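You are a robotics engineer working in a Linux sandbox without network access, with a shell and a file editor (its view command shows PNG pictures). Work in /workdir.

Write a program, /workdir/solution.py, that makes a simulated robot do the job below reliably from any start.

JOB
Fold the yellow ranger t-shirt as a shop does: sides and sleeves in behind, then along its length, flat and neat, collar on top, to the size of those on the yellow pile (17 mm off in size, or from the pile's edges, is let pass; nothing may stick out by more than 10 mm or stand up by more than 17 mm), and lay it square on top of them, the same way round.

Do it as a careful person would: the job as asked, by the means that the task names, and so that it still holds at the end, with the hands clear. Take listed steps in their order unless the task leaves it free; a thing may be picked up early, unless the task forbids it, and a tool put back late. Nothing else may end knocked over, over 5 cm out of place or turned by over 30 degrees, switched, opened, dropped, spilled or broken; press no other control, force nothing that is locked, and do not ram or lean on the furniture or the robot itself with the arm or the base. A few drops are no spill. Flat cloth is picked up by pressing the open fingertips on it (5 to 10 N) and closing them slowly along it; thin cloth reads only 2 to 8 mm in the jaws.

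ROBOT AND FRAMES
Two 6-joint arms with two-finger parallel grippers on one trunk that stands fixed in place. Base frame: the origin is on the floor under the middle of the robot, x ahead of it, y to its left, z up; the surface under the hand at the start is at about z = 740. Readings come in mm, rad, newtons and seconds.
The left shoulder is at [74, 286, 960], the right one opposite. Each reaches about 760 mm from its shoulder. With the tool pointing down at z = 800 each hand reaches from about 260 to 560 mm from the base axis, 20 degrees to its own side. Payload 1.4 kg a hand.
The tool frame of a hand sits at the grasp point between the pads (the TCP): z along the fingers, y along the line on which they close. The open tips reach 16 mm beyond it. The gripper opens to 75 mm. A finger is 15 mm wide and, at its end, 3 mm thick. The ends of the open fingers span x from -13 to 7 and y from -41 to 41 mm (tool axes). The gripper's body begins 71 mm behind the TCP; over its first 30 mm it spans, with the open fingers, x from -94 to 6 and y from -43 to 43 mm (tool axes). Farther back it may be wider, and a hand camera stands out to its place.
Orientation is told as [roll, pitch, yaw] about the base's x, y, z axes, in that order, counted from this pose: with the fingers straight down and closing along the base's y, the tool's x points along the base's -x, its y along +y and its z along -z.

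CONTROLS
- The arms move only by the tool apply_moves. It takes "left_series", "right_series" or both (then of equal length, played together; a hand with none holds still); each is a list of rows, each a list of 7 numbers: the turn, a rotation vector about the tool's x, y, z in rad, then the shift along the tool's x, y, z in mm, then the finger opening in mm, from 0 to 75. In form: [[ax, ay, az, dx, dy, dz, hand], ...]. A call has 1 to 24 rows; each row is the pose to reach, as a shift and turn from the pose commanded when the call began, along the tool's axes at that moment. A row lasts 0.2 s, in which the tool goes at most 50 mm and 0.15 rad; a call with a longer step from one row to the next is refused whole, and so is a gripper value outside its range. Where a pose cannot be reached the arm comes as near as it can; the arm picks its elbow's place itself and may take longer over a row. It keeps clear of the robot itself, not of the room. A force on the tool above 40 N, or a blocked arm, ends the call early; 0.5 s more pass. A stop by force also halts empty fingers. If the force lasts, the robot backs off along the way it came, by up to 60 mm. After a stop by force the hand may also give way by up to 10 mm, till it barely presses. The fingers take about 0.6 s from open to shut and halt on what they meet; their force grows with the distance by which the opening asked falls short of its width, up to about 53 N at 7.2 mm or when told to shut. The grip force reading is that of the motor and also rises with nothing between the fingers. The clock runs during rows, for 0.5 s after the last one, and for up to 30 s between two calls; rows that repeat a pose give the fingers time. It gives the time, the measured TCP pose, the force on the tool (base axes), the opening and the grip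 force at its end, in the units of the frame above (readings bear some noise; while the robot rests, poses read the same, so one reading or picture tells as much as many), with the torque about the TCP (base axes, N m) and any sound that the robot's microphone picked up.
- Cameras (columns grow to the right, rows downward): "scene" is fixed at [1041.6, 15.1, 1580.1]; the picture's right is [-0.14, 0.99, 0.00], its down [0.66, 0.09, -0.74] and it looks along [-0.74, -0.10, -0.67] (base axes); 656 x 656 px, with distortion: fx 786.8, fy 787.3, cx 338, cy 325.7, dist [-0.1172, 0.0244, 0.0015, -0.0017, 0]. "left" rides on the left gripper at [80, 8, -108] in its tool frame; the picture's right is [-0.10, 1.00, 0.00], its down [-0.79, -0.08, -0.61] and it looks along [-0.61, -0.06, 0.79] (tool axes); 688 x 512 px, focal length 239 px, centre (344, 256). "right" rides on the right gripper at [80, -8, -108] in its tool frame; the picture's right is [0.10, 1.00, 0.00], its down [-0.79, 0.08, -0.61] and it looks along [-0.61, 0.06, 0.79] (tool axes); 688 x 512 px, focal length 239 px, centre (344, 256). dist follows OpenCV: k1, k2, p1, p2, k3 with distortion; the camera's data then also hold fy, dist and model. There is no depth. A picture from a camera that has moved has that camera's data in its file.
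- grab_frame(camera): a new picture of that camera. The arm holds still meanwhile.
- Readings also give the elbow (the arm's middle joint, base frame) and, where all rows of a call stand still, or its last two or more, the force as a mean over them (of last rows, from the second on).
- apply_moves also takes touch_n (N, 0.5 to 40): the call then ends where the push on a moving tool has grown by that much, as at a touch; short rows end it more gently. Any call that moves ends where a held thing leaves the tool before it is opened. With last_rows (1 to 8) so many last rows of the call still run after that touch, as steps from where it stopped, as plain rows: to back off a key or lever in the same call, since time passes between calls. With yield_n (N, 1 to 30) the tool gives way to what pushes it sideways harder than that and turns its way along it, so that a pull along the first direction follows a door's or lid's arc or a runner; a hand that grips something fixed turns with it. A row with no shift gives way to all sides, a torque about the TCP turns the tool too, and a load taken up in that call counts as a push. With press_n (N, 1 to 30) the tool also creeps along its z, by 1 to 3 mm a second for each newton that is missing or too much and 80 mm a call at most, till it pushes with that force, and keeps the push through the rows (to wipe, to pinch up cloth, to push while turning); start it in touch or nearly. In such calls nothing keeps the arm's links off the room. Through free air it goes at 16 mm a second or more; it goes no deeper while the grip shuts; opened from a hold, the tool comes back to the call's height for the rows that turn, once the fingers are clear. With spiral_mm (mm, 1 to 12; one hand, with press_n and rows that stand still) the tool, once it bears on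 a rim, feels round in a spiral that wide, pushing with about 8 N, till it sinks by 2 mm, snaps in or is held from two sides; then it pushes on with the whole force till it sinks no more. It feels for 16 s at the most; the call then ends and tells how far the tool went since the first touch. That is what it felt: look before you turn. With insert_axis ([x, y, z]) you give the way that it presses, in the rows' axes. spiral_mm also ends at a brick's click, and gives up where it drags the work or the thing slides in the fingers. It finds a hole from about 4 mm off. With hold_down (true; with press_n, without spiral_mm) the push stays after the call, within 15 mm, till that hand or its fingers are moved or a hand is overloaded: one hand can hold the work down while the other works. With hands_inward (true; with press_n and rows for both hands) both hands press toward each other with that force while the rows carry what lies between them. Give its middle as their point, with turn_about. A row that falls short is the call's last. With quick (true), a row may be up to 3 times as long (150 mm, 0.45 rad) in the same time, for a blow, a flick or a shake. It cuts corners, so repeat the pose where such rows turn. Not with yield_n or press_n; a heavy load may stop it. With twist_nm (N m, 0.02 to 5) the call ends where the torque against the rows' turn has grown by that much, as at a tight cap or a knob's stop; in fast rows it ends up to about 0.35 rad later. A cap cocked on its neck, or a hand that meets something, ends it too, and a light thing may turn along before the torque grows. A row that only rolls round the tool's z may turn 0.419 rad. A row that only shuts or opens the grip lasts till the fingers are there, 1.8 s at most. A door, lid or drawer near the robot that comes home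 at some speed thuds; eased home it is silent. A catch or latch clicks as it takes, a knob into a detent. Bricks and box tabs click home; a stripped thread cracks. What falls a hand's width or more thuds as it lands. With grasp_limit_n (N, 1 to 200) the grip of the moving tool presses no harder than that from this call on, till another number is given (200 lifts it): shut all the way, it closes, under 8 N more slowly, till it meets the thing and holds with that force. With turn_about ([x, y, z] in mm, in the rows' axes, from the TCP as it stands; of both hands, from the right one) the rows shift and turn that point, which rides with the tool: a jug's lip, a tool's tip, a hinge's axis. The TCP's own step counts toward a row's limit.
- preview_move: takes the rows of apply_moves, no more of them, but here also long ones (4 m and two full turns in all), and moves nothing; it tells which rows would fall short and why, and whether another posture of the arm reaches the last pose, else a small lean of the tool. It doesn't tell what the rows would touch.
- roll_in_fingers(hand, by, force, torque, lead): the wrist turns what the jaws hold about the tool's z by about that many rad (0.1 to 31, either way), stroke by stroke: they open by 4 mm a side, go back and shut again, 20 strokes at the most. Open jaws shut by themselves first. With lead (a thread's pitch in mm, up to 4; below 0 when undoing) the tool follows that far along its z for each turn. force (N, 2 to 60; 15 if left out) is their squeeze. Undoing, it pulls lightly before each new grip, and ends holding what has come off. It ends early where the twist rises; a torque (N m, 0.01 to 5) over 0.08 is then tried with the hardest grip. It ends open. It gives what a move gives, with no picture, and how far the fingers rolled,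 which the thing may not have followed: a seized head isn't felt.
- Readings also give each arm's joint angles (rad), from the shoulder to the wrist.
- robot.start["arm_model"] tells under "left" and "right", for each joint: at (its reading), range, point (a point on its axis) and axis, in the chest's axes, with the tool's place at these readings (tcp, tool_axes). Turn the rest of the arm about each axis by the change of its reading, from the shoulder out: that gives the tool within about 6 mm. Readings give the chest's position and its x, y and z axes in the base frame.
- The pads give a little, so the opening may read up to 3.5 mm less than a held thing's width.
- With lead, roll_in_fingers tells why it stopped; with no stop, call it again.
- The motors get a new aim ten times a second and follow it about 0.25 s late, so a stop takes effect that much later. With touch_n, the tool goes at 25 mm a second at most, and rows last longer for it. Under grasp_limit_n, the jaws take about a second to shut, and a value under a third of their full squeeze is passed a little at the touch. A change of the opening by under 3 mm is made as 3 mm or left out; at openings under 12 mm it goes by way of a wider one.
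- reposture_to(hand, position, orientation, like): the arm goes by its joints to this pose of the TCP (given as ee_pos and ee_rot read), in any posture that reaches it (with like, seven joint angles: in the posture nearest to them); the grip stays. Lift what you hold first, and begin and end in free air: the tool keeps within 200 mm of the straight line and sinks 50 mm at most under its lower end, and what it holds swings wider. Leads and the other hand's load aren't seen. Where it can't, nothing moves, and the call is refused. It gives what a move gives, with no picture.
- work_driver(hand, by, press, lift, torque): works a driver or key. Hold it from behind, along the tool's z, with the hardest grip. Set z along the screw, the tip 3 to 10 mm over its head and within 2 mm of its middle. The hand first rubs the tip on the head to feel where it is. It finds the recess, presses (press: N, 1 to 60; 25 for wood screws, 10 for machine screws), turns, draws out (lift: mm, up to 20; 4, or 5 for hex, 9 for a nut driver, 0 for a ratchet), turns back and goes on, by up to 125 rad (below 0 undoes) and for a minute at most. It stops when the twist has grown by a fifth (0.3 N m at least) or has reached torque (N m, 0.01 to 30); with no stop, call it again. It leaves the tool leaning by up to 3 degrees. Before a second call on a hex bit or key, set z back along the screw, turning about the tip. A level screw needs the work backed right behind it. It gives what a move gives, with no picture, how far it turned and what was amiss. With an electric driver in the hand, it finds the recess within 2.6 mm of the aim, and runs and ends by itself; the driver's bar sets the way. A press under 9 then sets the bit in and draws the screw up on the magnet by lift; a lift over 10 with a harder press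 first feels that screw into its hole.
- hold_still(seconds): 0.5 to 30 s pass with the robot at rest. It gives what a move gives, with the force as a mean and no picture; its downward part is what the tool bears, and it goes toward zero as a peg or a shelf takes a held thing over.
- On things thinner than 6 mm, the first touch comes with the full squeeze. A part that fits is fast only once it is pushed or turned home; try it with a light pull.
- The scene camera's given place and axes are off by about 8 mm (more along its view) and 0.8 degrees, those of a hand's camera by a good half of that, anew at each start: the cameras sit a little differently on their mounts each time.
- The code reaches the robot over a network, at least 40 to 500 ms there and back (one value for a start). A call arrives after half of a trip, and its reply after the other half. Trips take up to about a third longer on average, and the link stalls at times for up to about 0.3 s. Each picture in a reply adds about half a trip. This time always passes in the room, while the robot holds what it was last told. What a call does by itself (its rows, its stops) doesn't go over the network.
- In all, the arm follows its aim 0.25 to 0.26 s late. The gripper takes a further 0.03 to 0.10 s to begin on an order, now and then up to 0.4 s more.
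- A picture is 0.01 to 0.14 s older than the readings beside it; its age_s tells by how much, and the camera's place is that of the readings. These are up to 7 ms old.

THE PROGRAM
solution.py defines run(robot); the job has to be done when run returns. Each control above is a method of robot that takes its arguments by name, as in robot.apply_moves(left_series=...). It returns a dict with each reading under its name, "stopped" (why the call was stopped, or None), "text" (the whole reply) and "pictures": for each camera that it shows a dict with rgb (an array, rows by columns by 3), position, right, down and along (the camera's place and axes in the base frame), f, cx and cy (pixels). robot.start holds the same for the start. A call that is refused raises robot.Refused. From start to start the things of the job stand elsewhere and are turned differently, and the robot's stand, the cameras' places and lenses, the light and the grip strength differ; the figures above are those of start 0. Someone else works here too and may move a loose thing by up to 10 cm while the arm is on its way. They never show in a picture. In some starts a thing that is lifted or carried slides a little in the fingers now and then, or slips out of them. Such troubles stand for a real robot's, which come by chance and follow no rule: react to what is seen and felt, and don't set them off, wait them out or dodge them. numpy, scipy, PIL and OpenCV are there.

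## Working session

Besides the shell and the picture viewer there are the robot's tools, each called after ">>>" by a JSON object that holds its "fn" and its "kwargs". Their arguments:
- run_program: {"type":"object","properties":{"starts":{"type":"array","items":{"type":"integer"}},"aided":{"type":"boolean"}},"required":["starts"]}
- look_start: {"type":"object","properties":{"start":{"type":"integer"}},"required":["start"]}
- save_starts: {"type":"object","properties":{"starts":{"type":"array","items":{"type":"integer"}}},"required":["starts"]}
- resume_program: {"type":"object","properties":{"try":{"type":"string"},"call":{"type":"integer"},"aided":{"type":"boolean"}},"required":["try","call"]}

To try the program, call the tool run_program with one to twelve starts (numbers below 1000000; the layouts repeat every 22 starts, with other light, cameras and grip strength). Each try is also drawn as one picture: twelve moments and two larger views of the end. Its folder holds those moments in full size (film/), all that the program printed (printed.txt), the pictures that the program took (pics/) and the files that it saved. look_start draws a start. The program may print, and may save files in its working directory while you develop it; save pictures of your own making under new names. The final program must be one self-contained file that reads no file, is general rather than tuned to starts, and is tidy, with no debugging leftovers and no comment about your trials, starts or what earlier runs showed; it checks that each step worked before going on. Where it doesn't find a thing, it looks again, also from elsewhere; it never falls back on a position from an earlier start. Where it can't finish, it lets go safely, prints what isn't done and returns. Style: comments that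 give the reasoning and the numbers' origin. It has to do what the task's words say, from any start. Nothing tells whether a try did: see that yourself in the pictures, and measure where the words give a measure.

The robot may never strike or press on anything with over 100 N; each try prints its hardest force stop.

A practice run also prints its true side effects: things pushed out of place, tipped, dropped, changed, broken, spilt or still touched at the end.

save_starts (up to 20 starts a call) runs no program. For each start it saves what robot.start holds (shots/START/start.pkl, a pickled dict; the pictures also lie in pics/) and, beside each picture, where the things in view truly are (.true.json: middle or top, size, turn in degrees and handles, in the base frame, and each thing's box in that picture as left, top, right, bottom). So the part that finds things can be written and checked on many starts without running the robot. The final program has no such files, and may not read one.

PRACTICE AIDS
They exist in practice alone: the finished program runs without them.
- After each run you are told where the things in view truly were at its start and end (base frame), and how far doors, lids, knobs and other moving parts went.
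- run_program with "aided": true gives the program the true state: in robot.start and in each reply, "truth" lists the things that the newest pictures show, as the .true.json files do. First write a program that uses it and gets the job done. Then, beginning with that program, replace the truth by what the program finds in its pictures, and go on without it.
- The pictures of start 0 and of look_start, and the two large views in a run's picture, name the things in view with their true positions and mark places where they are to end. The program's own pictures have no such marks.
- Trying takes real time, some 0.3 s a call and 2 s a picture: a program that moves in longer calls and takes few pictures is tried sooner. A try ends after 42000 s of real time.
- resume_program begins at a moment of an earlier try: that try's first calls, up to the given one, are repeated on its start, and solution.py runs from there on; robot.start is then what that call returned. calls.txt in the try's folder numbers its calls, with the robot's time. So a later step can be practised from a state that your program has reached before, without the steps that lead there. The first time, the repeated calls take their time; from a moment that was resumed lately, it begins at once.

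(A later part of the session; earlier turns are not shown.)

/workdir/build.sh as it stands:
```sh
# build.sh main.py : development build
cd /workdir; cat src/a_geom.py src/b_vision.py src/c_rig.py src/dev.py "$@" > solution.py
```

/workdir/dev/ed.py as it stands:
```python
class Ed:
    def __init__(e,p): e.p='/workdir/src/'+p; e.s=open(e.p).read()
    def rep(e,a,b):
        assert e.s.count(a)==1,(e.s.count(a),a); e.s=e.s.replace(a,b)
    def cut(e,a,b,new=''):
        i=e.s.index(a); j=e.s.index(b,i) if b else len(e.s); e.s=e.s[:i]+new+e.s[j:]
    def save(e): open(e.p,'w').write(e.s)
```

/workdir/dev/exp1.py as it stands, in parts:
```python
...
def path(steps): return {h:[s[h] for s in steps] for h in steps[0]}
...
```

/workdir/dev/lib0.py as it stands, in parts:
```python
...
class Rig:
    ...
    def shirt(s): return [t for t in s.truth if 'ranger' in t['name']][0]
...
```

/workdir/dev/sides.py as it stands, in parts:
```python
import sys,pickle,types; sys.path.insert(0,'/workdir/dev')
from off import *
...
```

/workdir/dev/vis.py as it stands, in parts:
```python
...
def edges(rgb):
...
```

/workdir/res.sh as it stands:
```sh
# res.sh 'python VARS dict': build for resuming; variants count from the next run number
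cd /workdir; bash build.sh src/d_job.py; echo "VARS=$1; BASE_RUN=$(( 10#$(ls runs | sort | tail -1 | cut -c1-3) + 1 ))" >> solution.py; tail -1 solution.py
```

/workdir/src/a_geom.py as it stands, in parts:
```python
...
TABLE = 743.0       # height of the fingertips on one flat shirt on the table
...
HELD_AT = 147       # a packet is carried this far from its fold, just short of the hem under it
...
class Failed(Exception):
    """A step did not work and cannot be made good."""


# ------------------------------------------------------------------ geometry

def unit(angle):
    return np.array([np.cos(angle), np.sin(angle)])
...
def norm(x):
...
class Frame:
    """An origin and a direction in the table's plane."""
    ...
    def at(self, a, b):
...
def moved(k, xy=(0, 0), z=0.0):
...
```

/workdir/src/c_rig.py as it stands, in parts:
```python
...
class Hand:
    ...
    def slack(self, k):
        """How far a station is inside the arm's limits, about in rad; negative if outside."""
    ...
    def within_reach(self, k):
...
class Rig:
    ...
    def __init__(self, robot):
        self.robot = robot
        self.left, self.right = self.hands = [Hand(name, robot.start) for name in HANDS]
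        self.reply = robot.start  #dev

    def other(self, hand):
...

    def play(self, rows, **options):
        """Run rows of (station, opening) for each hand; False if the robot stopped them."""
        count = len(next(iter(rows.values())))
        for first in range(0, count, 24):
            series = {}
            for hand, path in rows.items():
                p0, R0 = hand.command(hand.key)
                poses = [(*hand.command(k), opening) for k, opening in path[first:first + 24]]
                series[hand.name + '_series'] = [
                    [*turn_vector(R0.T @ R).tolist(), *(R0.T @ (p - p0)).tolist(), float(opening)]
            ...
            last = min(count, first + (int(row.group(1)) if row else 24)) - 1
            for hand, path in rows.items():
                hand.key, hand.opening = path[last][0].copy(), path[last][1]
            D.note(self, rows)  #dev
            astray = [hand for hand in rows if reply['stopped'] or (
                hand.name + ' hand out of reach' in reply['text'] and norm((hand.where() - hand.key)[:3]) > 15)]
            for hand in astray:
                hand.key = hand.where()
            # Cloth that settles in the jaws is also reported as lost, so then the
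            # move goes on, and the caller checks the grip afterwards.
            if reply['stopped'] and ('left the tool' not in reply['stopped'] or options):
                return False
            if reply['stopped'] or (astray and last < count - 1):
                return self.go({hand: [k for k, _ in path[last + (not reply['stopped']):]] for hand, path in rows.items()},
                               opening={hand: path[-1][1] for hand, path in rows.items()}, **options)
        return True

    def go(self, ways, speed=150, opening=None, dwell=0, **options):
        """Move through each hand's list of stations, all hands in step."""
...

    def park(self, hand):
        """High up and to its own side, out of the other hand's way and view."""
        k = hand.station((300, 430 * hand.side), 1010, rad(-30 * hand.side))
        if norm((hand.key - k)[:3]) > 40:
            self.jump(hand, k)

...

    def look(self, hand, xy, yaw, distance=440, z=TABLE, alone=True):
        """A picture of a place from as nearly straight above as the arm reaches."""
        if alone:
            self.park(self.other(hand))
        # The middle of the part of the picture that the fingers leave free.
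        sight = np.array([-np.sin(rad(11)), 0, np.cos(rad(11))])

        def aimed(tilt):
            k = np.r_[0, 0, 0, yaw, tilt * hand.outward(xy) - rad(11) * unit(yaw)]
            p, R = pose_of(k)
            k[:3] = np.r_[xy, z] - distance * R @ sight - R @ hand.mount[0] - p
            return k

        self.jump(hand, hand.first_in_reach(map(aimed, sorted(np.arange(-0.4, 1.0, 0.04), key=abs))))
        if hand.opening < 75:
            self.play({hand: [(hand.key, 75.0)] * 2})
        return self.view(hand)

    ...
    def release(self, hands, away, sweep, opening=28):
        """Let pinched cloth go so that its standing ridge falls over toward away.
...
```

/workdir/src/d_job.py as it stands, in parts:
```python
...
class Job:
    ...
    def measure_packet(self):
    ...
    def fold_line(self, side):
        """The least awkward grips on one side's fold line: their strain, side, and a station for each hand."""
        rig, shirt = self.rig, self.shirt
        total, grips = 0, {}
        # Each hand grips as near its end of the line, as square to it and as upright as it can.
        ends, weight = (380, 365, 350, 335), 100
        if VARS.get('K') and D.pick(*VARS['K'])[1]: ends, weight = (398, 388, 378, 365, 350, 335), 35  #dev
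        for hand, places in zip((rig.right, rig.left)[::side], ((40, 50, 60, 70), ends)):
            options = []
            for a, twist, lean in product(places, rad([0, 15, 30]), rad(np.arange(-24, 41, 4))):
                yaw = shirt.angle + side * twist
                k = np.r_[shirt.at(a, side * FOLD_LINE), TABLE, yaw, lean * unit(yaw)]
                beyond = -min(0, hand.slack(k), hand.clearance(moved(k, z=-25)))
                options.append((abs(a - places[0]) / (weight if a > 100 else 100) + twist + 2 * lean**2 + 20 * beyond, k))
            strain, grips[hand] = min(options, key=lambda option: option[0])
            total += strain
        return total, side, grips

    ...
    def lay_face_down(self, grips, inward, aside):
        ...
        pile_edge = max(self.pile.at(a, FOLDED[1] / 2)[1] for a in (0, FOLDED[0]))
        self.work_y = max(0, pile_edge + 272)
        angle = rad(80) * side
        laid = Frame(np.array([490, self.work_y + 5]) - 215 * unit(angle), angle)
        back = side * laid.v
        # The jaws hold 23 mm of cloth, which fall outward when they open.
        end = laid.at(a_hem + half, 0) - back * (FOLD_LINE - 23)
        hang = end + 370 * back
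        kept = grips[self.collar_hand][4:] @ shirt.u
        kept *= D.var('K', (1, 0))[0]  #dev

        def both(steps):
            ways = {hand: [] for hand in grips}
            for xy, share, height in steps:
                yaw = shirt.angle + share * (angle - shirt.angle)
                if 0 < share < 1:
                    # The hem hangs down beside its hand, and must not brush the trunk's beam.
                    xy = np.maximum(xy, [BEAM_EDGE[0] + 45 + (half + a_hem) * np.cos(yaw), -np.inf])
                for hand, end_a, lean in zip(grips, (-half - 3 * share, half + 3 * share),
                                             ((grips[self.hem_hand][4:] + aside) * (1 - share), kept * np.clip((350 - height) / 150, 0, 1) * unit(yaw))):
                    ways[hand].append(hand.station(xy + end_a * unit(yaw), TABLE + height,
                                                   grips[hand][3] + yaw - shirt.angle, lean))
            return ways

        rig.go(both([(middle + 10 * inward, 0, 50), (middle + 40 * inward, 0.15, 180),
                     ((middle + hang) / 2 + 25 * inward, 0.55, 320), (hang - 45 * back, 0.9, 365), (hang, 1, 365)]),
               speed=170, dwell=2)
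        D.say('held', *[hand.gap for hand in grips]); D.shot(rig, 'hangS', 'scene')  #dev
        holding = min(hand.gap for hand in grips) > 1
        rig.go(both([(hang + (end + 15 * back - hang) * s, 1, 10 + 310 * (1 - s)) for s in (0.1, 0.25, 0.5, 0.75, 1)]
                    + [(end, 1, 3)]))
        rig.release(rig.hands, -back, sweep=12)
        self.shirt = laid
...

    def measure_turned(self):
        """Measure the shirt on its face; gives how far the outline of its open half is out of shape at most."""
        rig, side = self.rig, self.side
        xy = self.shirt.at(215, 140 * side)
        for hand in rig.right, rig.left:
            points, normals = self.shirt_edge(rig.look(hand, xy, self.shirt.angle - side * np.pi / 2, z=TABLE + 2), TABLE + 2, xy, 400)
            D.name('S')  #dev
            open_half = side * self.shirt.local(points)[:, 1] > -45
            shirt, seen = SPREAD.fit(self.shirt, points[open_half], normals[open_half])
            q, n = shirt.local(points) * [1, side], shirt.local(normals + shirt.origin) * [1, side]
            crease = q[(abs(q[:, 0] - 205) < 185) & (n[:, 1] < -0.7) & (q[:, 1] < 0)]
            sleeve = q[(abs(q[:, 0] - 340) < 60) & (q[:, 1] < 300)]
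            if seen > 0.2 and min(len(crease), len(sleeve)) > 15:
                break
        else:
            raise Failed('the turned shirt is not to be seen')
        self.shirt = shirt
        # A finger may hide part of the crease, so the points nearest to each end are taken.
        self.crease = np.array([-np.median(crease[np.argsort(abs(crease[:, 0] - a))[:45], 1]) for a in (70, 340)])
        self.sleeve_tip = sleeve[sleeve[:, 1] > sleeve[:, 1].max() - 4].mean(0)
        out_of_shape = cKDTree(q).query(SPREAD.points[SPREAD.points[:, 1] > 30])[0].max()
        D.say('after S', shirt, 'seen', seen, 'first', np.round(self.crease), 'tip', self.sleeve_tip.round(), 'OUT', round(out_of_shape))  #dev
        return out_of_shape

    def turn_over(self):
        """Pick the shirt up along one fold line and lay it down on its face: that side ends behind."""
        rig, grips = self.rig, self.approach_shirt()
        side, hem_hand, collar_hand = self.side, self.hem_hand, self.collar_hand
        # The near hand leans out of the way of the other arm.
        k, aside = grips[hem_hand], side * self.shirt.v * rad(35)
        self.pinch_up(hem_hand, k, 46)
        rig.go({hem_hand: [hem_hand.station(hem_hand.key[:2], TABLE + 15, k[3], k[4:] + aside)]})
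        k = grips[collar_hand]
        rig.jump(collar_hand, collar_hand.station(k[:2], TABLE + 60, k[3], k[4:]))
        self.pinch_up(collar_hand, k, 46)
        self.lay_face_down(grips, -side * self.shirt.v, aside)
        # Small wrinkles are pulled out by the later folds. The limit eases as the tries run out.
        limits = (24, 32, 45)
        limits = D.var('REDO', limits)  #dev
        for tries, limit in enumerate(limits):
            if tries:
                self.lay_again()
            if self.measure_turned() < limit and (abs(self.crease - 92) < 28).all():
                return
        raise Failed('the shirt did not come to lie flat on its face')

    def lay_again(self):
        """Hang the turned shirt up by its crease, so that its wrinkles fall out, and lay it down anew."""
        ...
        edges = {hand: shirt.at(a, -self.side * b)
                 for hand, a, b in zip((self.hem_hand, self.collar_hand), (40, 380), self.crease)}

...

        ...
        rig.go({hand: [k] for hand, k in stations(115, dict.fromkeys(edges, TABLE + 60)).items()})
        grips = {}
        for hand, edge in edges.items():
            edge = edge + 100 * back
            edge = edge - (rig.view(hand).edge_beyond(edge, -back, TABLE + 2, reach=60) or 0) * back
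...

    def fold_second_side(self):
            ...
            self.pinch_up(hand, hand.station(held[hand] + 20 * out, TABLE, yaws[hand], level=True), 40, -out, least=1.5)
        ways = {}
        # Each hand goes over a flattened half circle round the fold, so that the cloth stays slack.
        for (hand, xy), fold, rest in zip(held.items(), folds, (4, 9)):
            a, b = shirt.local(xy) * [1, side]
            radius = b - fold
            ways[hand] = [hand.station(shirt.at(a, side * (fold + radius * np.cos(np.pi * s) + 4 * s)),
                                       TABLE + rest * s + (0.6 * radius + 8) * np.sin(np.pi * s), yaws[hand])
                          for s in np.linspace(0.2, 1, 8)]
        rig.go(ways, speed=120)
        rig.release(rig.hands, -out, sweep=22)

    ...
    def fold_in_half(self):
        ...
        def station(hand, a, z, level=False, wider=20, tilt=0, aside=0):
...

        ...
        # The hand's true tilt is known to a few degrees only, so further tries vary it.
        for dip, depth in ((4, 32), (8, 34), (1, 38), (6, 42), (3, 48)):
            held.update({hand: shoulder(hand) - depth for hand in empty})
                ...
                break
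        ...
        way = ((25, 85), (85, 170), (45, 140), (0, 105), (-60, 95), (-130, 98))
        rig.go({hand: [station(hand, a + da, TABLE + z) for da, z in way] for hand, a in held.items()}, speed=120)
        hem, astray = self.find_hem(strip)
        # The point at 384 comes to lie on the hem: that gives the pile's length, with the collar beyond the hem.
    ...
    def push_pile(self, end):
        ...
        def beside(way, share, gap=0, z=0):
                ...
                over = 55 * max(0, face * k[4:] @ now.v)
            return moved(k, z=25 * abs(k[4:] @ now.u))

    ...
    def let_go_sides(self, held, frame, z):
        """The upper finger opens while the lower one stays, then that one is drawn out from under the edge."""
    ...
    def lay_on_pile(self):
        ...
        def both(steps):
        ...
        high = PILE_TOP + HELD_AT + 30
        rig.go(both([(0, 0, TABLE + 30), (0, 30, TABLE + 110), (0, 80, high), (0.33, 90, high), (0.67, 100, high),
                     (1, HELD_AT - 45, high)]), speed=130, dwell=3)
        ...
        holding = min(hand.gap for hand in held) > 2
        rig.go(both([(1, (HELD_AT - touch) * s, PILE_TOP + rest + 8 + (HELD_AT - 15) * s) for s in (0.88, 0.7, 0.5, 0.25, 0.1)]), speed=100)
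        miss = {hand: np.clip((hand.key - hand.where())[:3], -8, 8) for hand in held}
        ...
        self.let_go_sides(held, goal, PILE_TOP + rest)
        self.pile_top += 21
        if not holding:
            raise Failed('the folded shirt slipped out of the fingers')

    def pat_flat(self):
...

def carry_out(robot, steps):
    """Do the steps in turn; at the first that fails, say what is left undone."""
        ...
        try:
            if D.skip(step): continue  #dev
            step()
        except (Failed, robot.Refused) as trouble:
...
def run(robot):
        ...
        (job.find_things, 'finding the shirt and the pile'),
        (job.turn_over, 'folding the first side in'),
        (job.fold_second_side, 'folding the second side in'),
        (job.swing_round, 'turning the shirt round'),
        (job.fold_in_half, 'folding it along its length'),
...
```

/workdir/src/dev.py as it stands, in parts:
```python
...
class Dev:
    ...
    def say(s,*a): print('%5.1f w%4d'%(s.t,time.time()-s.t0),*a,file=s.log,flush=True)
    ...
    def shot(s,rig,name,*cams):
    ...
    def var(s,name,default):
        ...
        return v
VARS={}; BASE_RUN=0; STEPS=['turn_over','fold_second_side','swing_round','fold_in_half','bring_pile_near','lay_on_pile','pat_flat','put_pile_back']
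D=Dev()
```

View /workdir/runs/046_start5933/film.png

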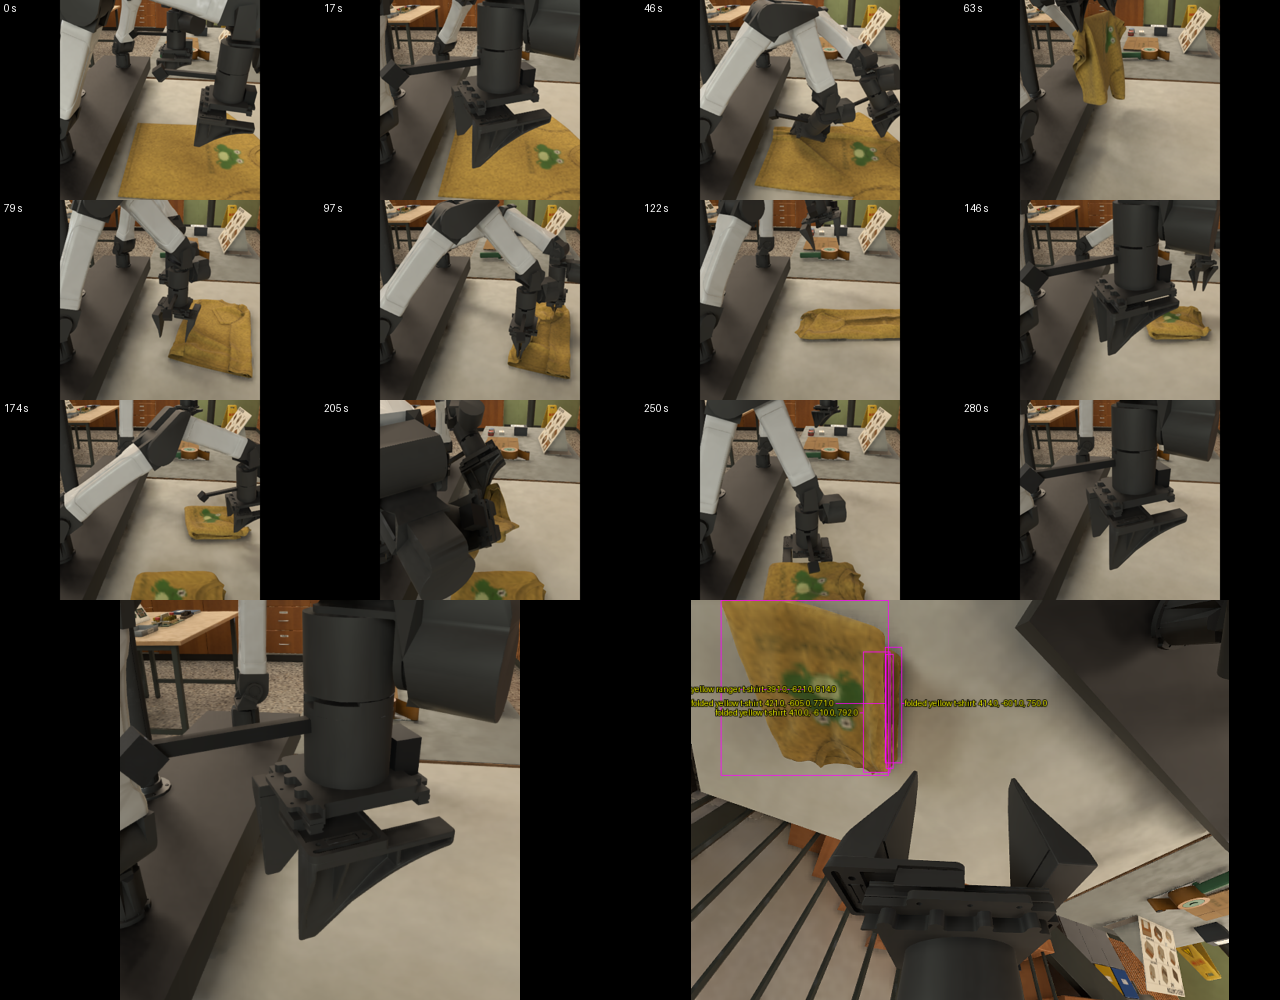

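```bash
cd /workdir; cp src/c_rig.py src/c_rig_047.py; cp src/d_job.py src/d_job_047.py; cat > /tmp/e5.py <<'E'
import sys; sys.path.insert(0,'/workdir/dev')
from ed import Ed
e=Ed('a_geom.py')
e.rep('''    """A step did not work and cannot be made good."""
''','''    """A step did not work and cannot be made good."""


class Slipped(Failed):
    """Cloth left the fingers and has been laid back, so that the step can begin anew."""
''')
e.save()

e=Ed('c_rig.py')
e.rep('''        self.reply = robot.start  #dev
''','''        self.slips = 0
        self.reply = robot.start  #dev
''')
e.rep('''    def play(self, rows, **options):
        """Run rows of (station, opening) for each hand; False if the robot stopped them."""''',
'''    def play(self, rows, stop_at_slip=False, **options):
        """Run rows of (station, opening) for each hand; False if they were cut short."""''')
e.rep('''            # Cloth that settles in the jaws is also reported as lost, so then the
            # move goes on, and the caller checks the grip afterwards.
            if reply['stopped'] and ('left the tool' not in reply['stopped'] or options):
                return False
''','''            if stop_at_slip and not self.holding():
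                return False
            # Cloth that only settles in the jaws is also reported as lost, so then the move goes on.
            if reply['stopped'] and ('left the tool' not in reply['stopped'] or options):
                return False
''')
e.rep('''for hand, path in rows.items()}, **options)
        return True
''','''for hand, path in rows.items()},
                               stop_at_slip=stop_at_slip, **options)
        return True
''')
e.rep('''    def park(self, hand):''','''    def holding(self):
        """Whether both hands hold cloth: a single layer reads about 1.6 mm, empty jaws 0."""
        return min(hand.gap for hand in self.hands) > 0.8

    def carry(self, ways, **options):
        """Move cloth with both hands. If one loses it, they go back the way they came, and False is given."""
        ways = {hand: np.array([hand.key, *way]) for hand, way in ways.items()}
        self.go({hand: way[1:] for hand, way in ways.items()}, stop_at_slip=True, **options)
        if self.holding():
            return True
        self.slips += 1
        D.say('SLIP', *[hand.gap for hand in self.hands])  #dev
        passed = max(1, np.argmin(sum(norm((way - hand.key)[:, :3]) for hand, way in ways.items())))
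        self.go({hand: way[:passed][::-1] for hand, way in ways.items()}, speed=120)
        return False

    def drop_pinches(self):
        """Open both hands where they stand, and lift them off the cloth."""
        self.play({hand: [(hand.key, 40)] * 2 for hand in self.hands})
        self.go({hand: [hand.within_reach(moved(hand.key, z=70))] for hand in self.hands})

    def park(self, hand):''')
e.rep('''    def look(self, hand, xy, yaw, distance=440, z=TABLE, alone=True):
        """A picture of a place from as nearly straight above as the arm reaches."""
        if alone:
            self.park(self.other(hand))
''','''    def look(self, hand, xy, yaw, distance=440, z=TABLE):
        """A picture of a place from as nearly straight above as the arm reaches."""
        self.park(self.other(hand))
''')
e.save()

e=Ed('d_job.py')
e.cut('''        # Each hand grips as near its end of the line''','''            options = []''','''        # Each hand grips as near its end of the line, as square to it and as upright as it can.
        # The shoulder's end counts more: cloth beyond that hand droops and rounds the corner off.
        ends = (((40, 50, 60, 70), 100), ((398, 388, 378, 365, 350, 335), 35))
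        for hand, (places, mm_per_rad) in zip((rig.right, rig.left)[::side], ends):
''')
e.rep('(weight if a > 100 else 100)','mm_per_rad')
e.rep('''        kept = grips[self.collar_hand][4:] @ shirt.u
        kept *= D.var('K', (1, 0))[0]  #dev
''','''        # Once it is low enough to do so, the collar's hand leans as it did at the pinch: that holds the shoulder out.
        outward = grips[self.collar_hand][4:] @ shirt.u
''')
e.cut('''                for hand, end_a, lean in zip(grips''','''                    ways[hand].append(''','''                leans = ((grips[self.hem_hand][4:] + aside) * (1 - share),
                         outward * np.clip((350 - height) / 150, 0, 1) * unit(yaw))
                for hand, end_a, lean in zip(grips, (-half - 3 * share, half + 3 * share), leans):
''')
e.cut('''        rig.go(both([(middle + 10 * inward''','''    def measure_turned''','''        if not rig.carry(both([(middle + 10 * inward, 0, 50), (middle + 40 * inward, 0.15, 180),
                               ((middle + hang) / 2 + 25 * inward, 0.55, 320), (hang - 45 * back, 0.9, 365), (hang, 1, 365)]),
                         speed=170, dwell=2):
            rig.drop_pinches()
            raise Slipped('the shirt slipped out of the fingers')
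        D.say('held', *[hand.gap for hand in grips]); D.shot(rig, 'hangS', 'scene')  #dev
        rig.go(both([(hang + (end + 15 * back - hang) * s, 1, 10 + 310 * (1 - s)) for s in (0.1, 0.25, 0.5, 0.75, 1)]
                    + [(end, 1, 3)]))
        rig.release(rig.hands, -back, sweep=12)
        self.shirt = laid

''')
e.cut('''        # Small wrinkles are pulled out by the later folds.''','''            if tries:''','''
    def see_it_flat(self):
        """Measure the turned shirt, and lay it again while it is wrinkled."""
        # Flat, its outline is under 20 mm out of shape. Wrinkles do less harm than giving up, so the last limit is wide.
        for tries, limit in enumerate((24, 24, 45)):
''')
e.rep('''zip((self.hem_hand, self.collar_hand), (40, 380), self.crease)}''','''zip((self.hem_hand, self.collar_hand), (40, 390), self.crease)}''')
e.rep('''        grips = {}
        for hand, edge in edges.items():
            edge = edge + 100 * back''','''        self.shirt = Frame(shirt.origin + 85 * back, shirt.angle)
        grips = {}
        for hand, edge in edges.items():
            edge = edge + 100 * back''')
e.rep('''        ways = {}
        # Each hand goes over a flattened half circle round the fold, so that the cloth stays slack.
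        for (hand, xy), fold, rest in zip(held.items(), folds, (4, 9)):''','''        ways, up = {}, 0
        up = D.var('UP', up)  #dev
        # Each hand goes over a flattened half circle round the fold, so that the cloth stays slack.
        for (hand, xy), fold, rest, along in zip(held.items(), folds, (4, 9), (0, up)):''')
e.rep('shirt.at(a, side * (fold + radius','shirt.at(a + along * s, side * (fold + radius')
e.rep('''        rig.go(ways, speed=120)
        rig.release(rig.hands, -out, sweep=22)''','''        if not rig.carry(ways, speed=120):
            rig.release(rig.hands, out, sweep=22)
            raise Slipped('the side slipped out of the fingers')
        rig.release(rig.hands, -out, sweep=22)''')
e.rep('''(6, 42), (3, 48)):''','''(6, 42), (3, 48))[rig.slips:]:''')
e.rep('''        rig.go({hand: [station(hand, a + da, TABLE + z) for da, z in way] for hand, a in held.items()}, speed=120)
''','''        if not rig.carry({hand: [station(hand, a + da, TABLE + z) for da, z in way] for hand, a in held.items()}, speed=120):
            rig.release(rig.hands, strip.u, sweep=22, opening=30)
            raise Slipped('a shoulder slipped out of the fingers')
''')
e.rep('''            return moved(k, z=25 * abs(k[4:] @ now.u))''','''            # A leaning hand is raised till the lowest corner of its fingertips clears the table.
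            return moved(k, z=25 * abs(k[4:] @ now.u) + 9 * way[1])''')
e.cut('''        rig.go(both([(0, 0, TABLE + 30)''','''        rig.go(both([(1, (HELD_AT - touch)''','''        if not rig.carry(both([(0, 0, TABLE + 30), (0, 30, TABLE + 110), (0, 80, high), (0.33, 90, high), (0.67, 100, high),
                               (1, HELD_AT - 45, high)]), speed=130, dwell=3):
            self.let_go_sides(held, packet, TABLE + 12)
            self.packet = self.measure_packet()
            raise Slipped('the folded shirt slipped out of the fingers')
        D.shot(rig, 'hang', 'scene'); D.say('held', rig.left.gap, rig.right.gap)  #dev
''')
e.rep('''        self.pile_top += 21
        if not holding:
            raise Failed('the folded shirt slipped out of the fingers')
''','''        self.pile_top += 21
''')
e.rep('''def carry_out(robot, steps):''','''def insist(step):
    """Do a step, anew if the cloth slips, three times at most."""
    for _ in range(2):
        try:
            return step()
        except Slipped as slip:
            print('Trying again: %s.' % slip)
    return step()


def carry_out(robot, steps):''')
e.rep('''continue  #dev
            step()''','''continue  #dev
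            insist(step)''')
e.rep('''        (job.turn_over, 'folding the first side in'),
''','''        (job.turn_over, 'folding the first side in'),
        (job.see_it_flat, 'laying the shirt flat on its face'),
''')
e.save()
E
python3 /tmp/e5.py; sed -i "s/STEPS=\['turn_over',/STEPS=['turn_over','see_it_flat',/" src/dev.py; bash build.sh src/d_job.py; python3 dev/sides.py; sed -n '/def lay_again/,/def fold_second/p' src/d_job.py
```

```text
L 0 | (200,-104 4.8) |  0.87 a 40 tw 0 ln-20 a398 tw 0 ln 32 |  2.63 a 70 tw30 ln 12 a398 tw 0 ln 20
L 1 | (268,-91 11.7) |  0.79 a 40 tw 0 ln  0 a398 tw 0 ln 36 |  1.59 a 40 tw15 ln 24 a398 tw 0 ln 40
L 2 | (182,-16 -5.7) |  0.72 a 40 tw 0 ln-20 a398 tw 0 ln 28 |  0.70 a 50 tw 0 ln-20 a398 tw 0 ln 12
L 3 | (212,91 -7.7) |  1.63 a 70 tw30 ln 16 a398 tw 0 ln 24 |  0.63 a 40 tw 0 ln-16 a398 tw 0 ln 28
L 4 | (190,-96 1.3) |  0.87 a 40 tw 0 ln-20 a398 tw 0 ln 32 |  2.88 a 70 tw 0 ln  4 a398 tw 0 ln 16
L 5 | (224,20 -11.6) |  0.79 a 40 tw 0 ln  0 a398 tw 0 ln 36 |  0.40 a 40 tw 0 ln-16 a398 tw 0 ln 20
L 6 | (175,-6 1.8) |  0.60 a 60 tw 0 ln-20 a398 tw 0 ln 16 |  0.59 a 50 tw 0 ln-20 a398 tw 0 ln 20
L 7 | (295,-111 14.8) |  1.14 a 40 tw 0 ln  0 a398 tw 0 ln 40 |  2.70 a 40 tw30 ln 28 a378 tw 0 ln 40
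L 8 | (262,22 7.5) |  0.48 a 40 tw 0 ln  0 a398 tw 0 ln 28 |  1.76 a 40 tw 0 ln  0 a378 tw 0 ln 40
L 9 | (267,45 -16.6) |  1.78 a 40 tw 0 ln  4 a378 tw 0 ln 40 |  0.35 a 40 tw 0 ln  0 a398 tw 0 ln 24
L10 | (312,-70 -10.2) |  6.54 a 40 tw 0 ln  0 a335 tw 0 ln 40 |  1.03 a 40 tw 0 ln 20 a398 tw 0 ln 36
L11 | (289,31 15.6) |  0.49 a 40 tw 0 ln  4 a398 tw 0 ln 28 |  4.15 a 40 tw 0 ln  0 a335 tw 0 ln 40
L12 | (198,123 -3.2) |  3.18 a 70 tw30 ln 16 a398 tw 0 ln 16 |  1.03 a 40 tw 0 ln-20 a398 tw 0 ln 36
L13 | (269,-32 11.1) |  0.62 a 40 tw 0 ln  0 a398 tw 0 ln 32 |  1.55 a 40 tw 0 ln  0 a378 tw 0 ln 40
L14 | (310,50 11.1) |  0.95 a 40 tw 0 ln 16 a398 tw 0 ln 36 |  5.60 a 40 tw 0 ln  0 a335 tw 0 ln 40
L15 | (186,-146 2.6) |  1.13 a 50 tw 0 ln-20 a398 tw 0 ln 36 |  3.86 a 40 tw15 ln 20 a398 tw 0 ln 16
L16 | (252,86 10.5) |  1.04 a 50 tw30 ln 16 a398 tw 0 ln 20 |  2.77 a 40 tw 0 ln  0 a335 tw 0 ln 40
L17 | (222,24 -4.1) |  0.66 a 40 tw 0 ln -8 a398 tw 0 ln 32 |  0.57 a 40 tw 0 ln-12 a398 tw 0 ln 28
L18 | (220,-58 16.2) |  0.40 a 40 tw 0 ln-20 a398 tw 0 ln 16 |  0.79 a 40 tw 0 ln  0 a398 tw 0 ln 36
L19 | (310,-32 -4.9) |  2.85 a 40 tw 0 ln  0 a335 tw 0 ln 40 |  1.35 a 40 tw 0 ln 12 a388 tw 0 ln 40
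L20 | (283,-216 25.9) |  0.97 a 40 tw 0 ln  0 a398 tw 0 ln 40 |  9.99 a 70 tw30 ln 40 a398 tw 0 ln 40
L21 | (183,62 3.0) |  2.05 a 50 tw 0 ln-12 a398 tw 0 ln 12 |  0.87 a 40 tw 0 ln-20 a398 tw 0 ln 32
    def lay_again(self):
        """Hang the turned shirt up by its crease, so that its wrinkles fall out, and lay it down anew."""
        rig, shirt, back = self.rig, self.shirt, self.side * self.shirt.v
        edges = {hand: shirt.at(a, -self.side * b)
                 for hand, a, b in zip((self.hem_hand, self.collar_hand), (40, 390), self.crease)}

        def stations(inside, heights):
            return {hand: hand.station(edge + inside * back, heights[hand], shirt.angle) for hand, edge in edges.items()}

        # The crease lies too far out for a level pinch, so two fingertips draw it nearer first.
        rig.bring(stations(20, dict.fromkeys(edges, TABLE + 60)))
        heights = rig.touch_down(stations(20, dict.fromkeys(edges, TABLE + 3)), load=10, opening=13)
        rig.go({hand: [k] for hand, k in stations(125, heights).items()}, speed=120)
        rig.go({hand: [k] for hand, k in stations(115, dict.fromkeys(edges, TABLE + 60)).items()})
        self.shirt = Frame(shirt.origin + 85 * back, shirt.angle)
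        grips = {}
        for hand, edge in edges.items():
            edge = edge + 100 * back
            edge = edge - (rig.view(hand).edge_beyond(edge, -back, TABLE + 2, reach=60) or 0) * back
            D.say('edge', hand.name, (edge - edges[hand]) @ back)  #dev
            k = hand.station(edge + 6 * back, TABLE + 1, shirt.angle, back * rad(3), level=True)
            self.pinch_up(hand, k, 38, back)
            grips[hand] = moved(k, 19 * back)
        self.lay_face_down(grips, back, 0)

    def fold_second_side(self):
```

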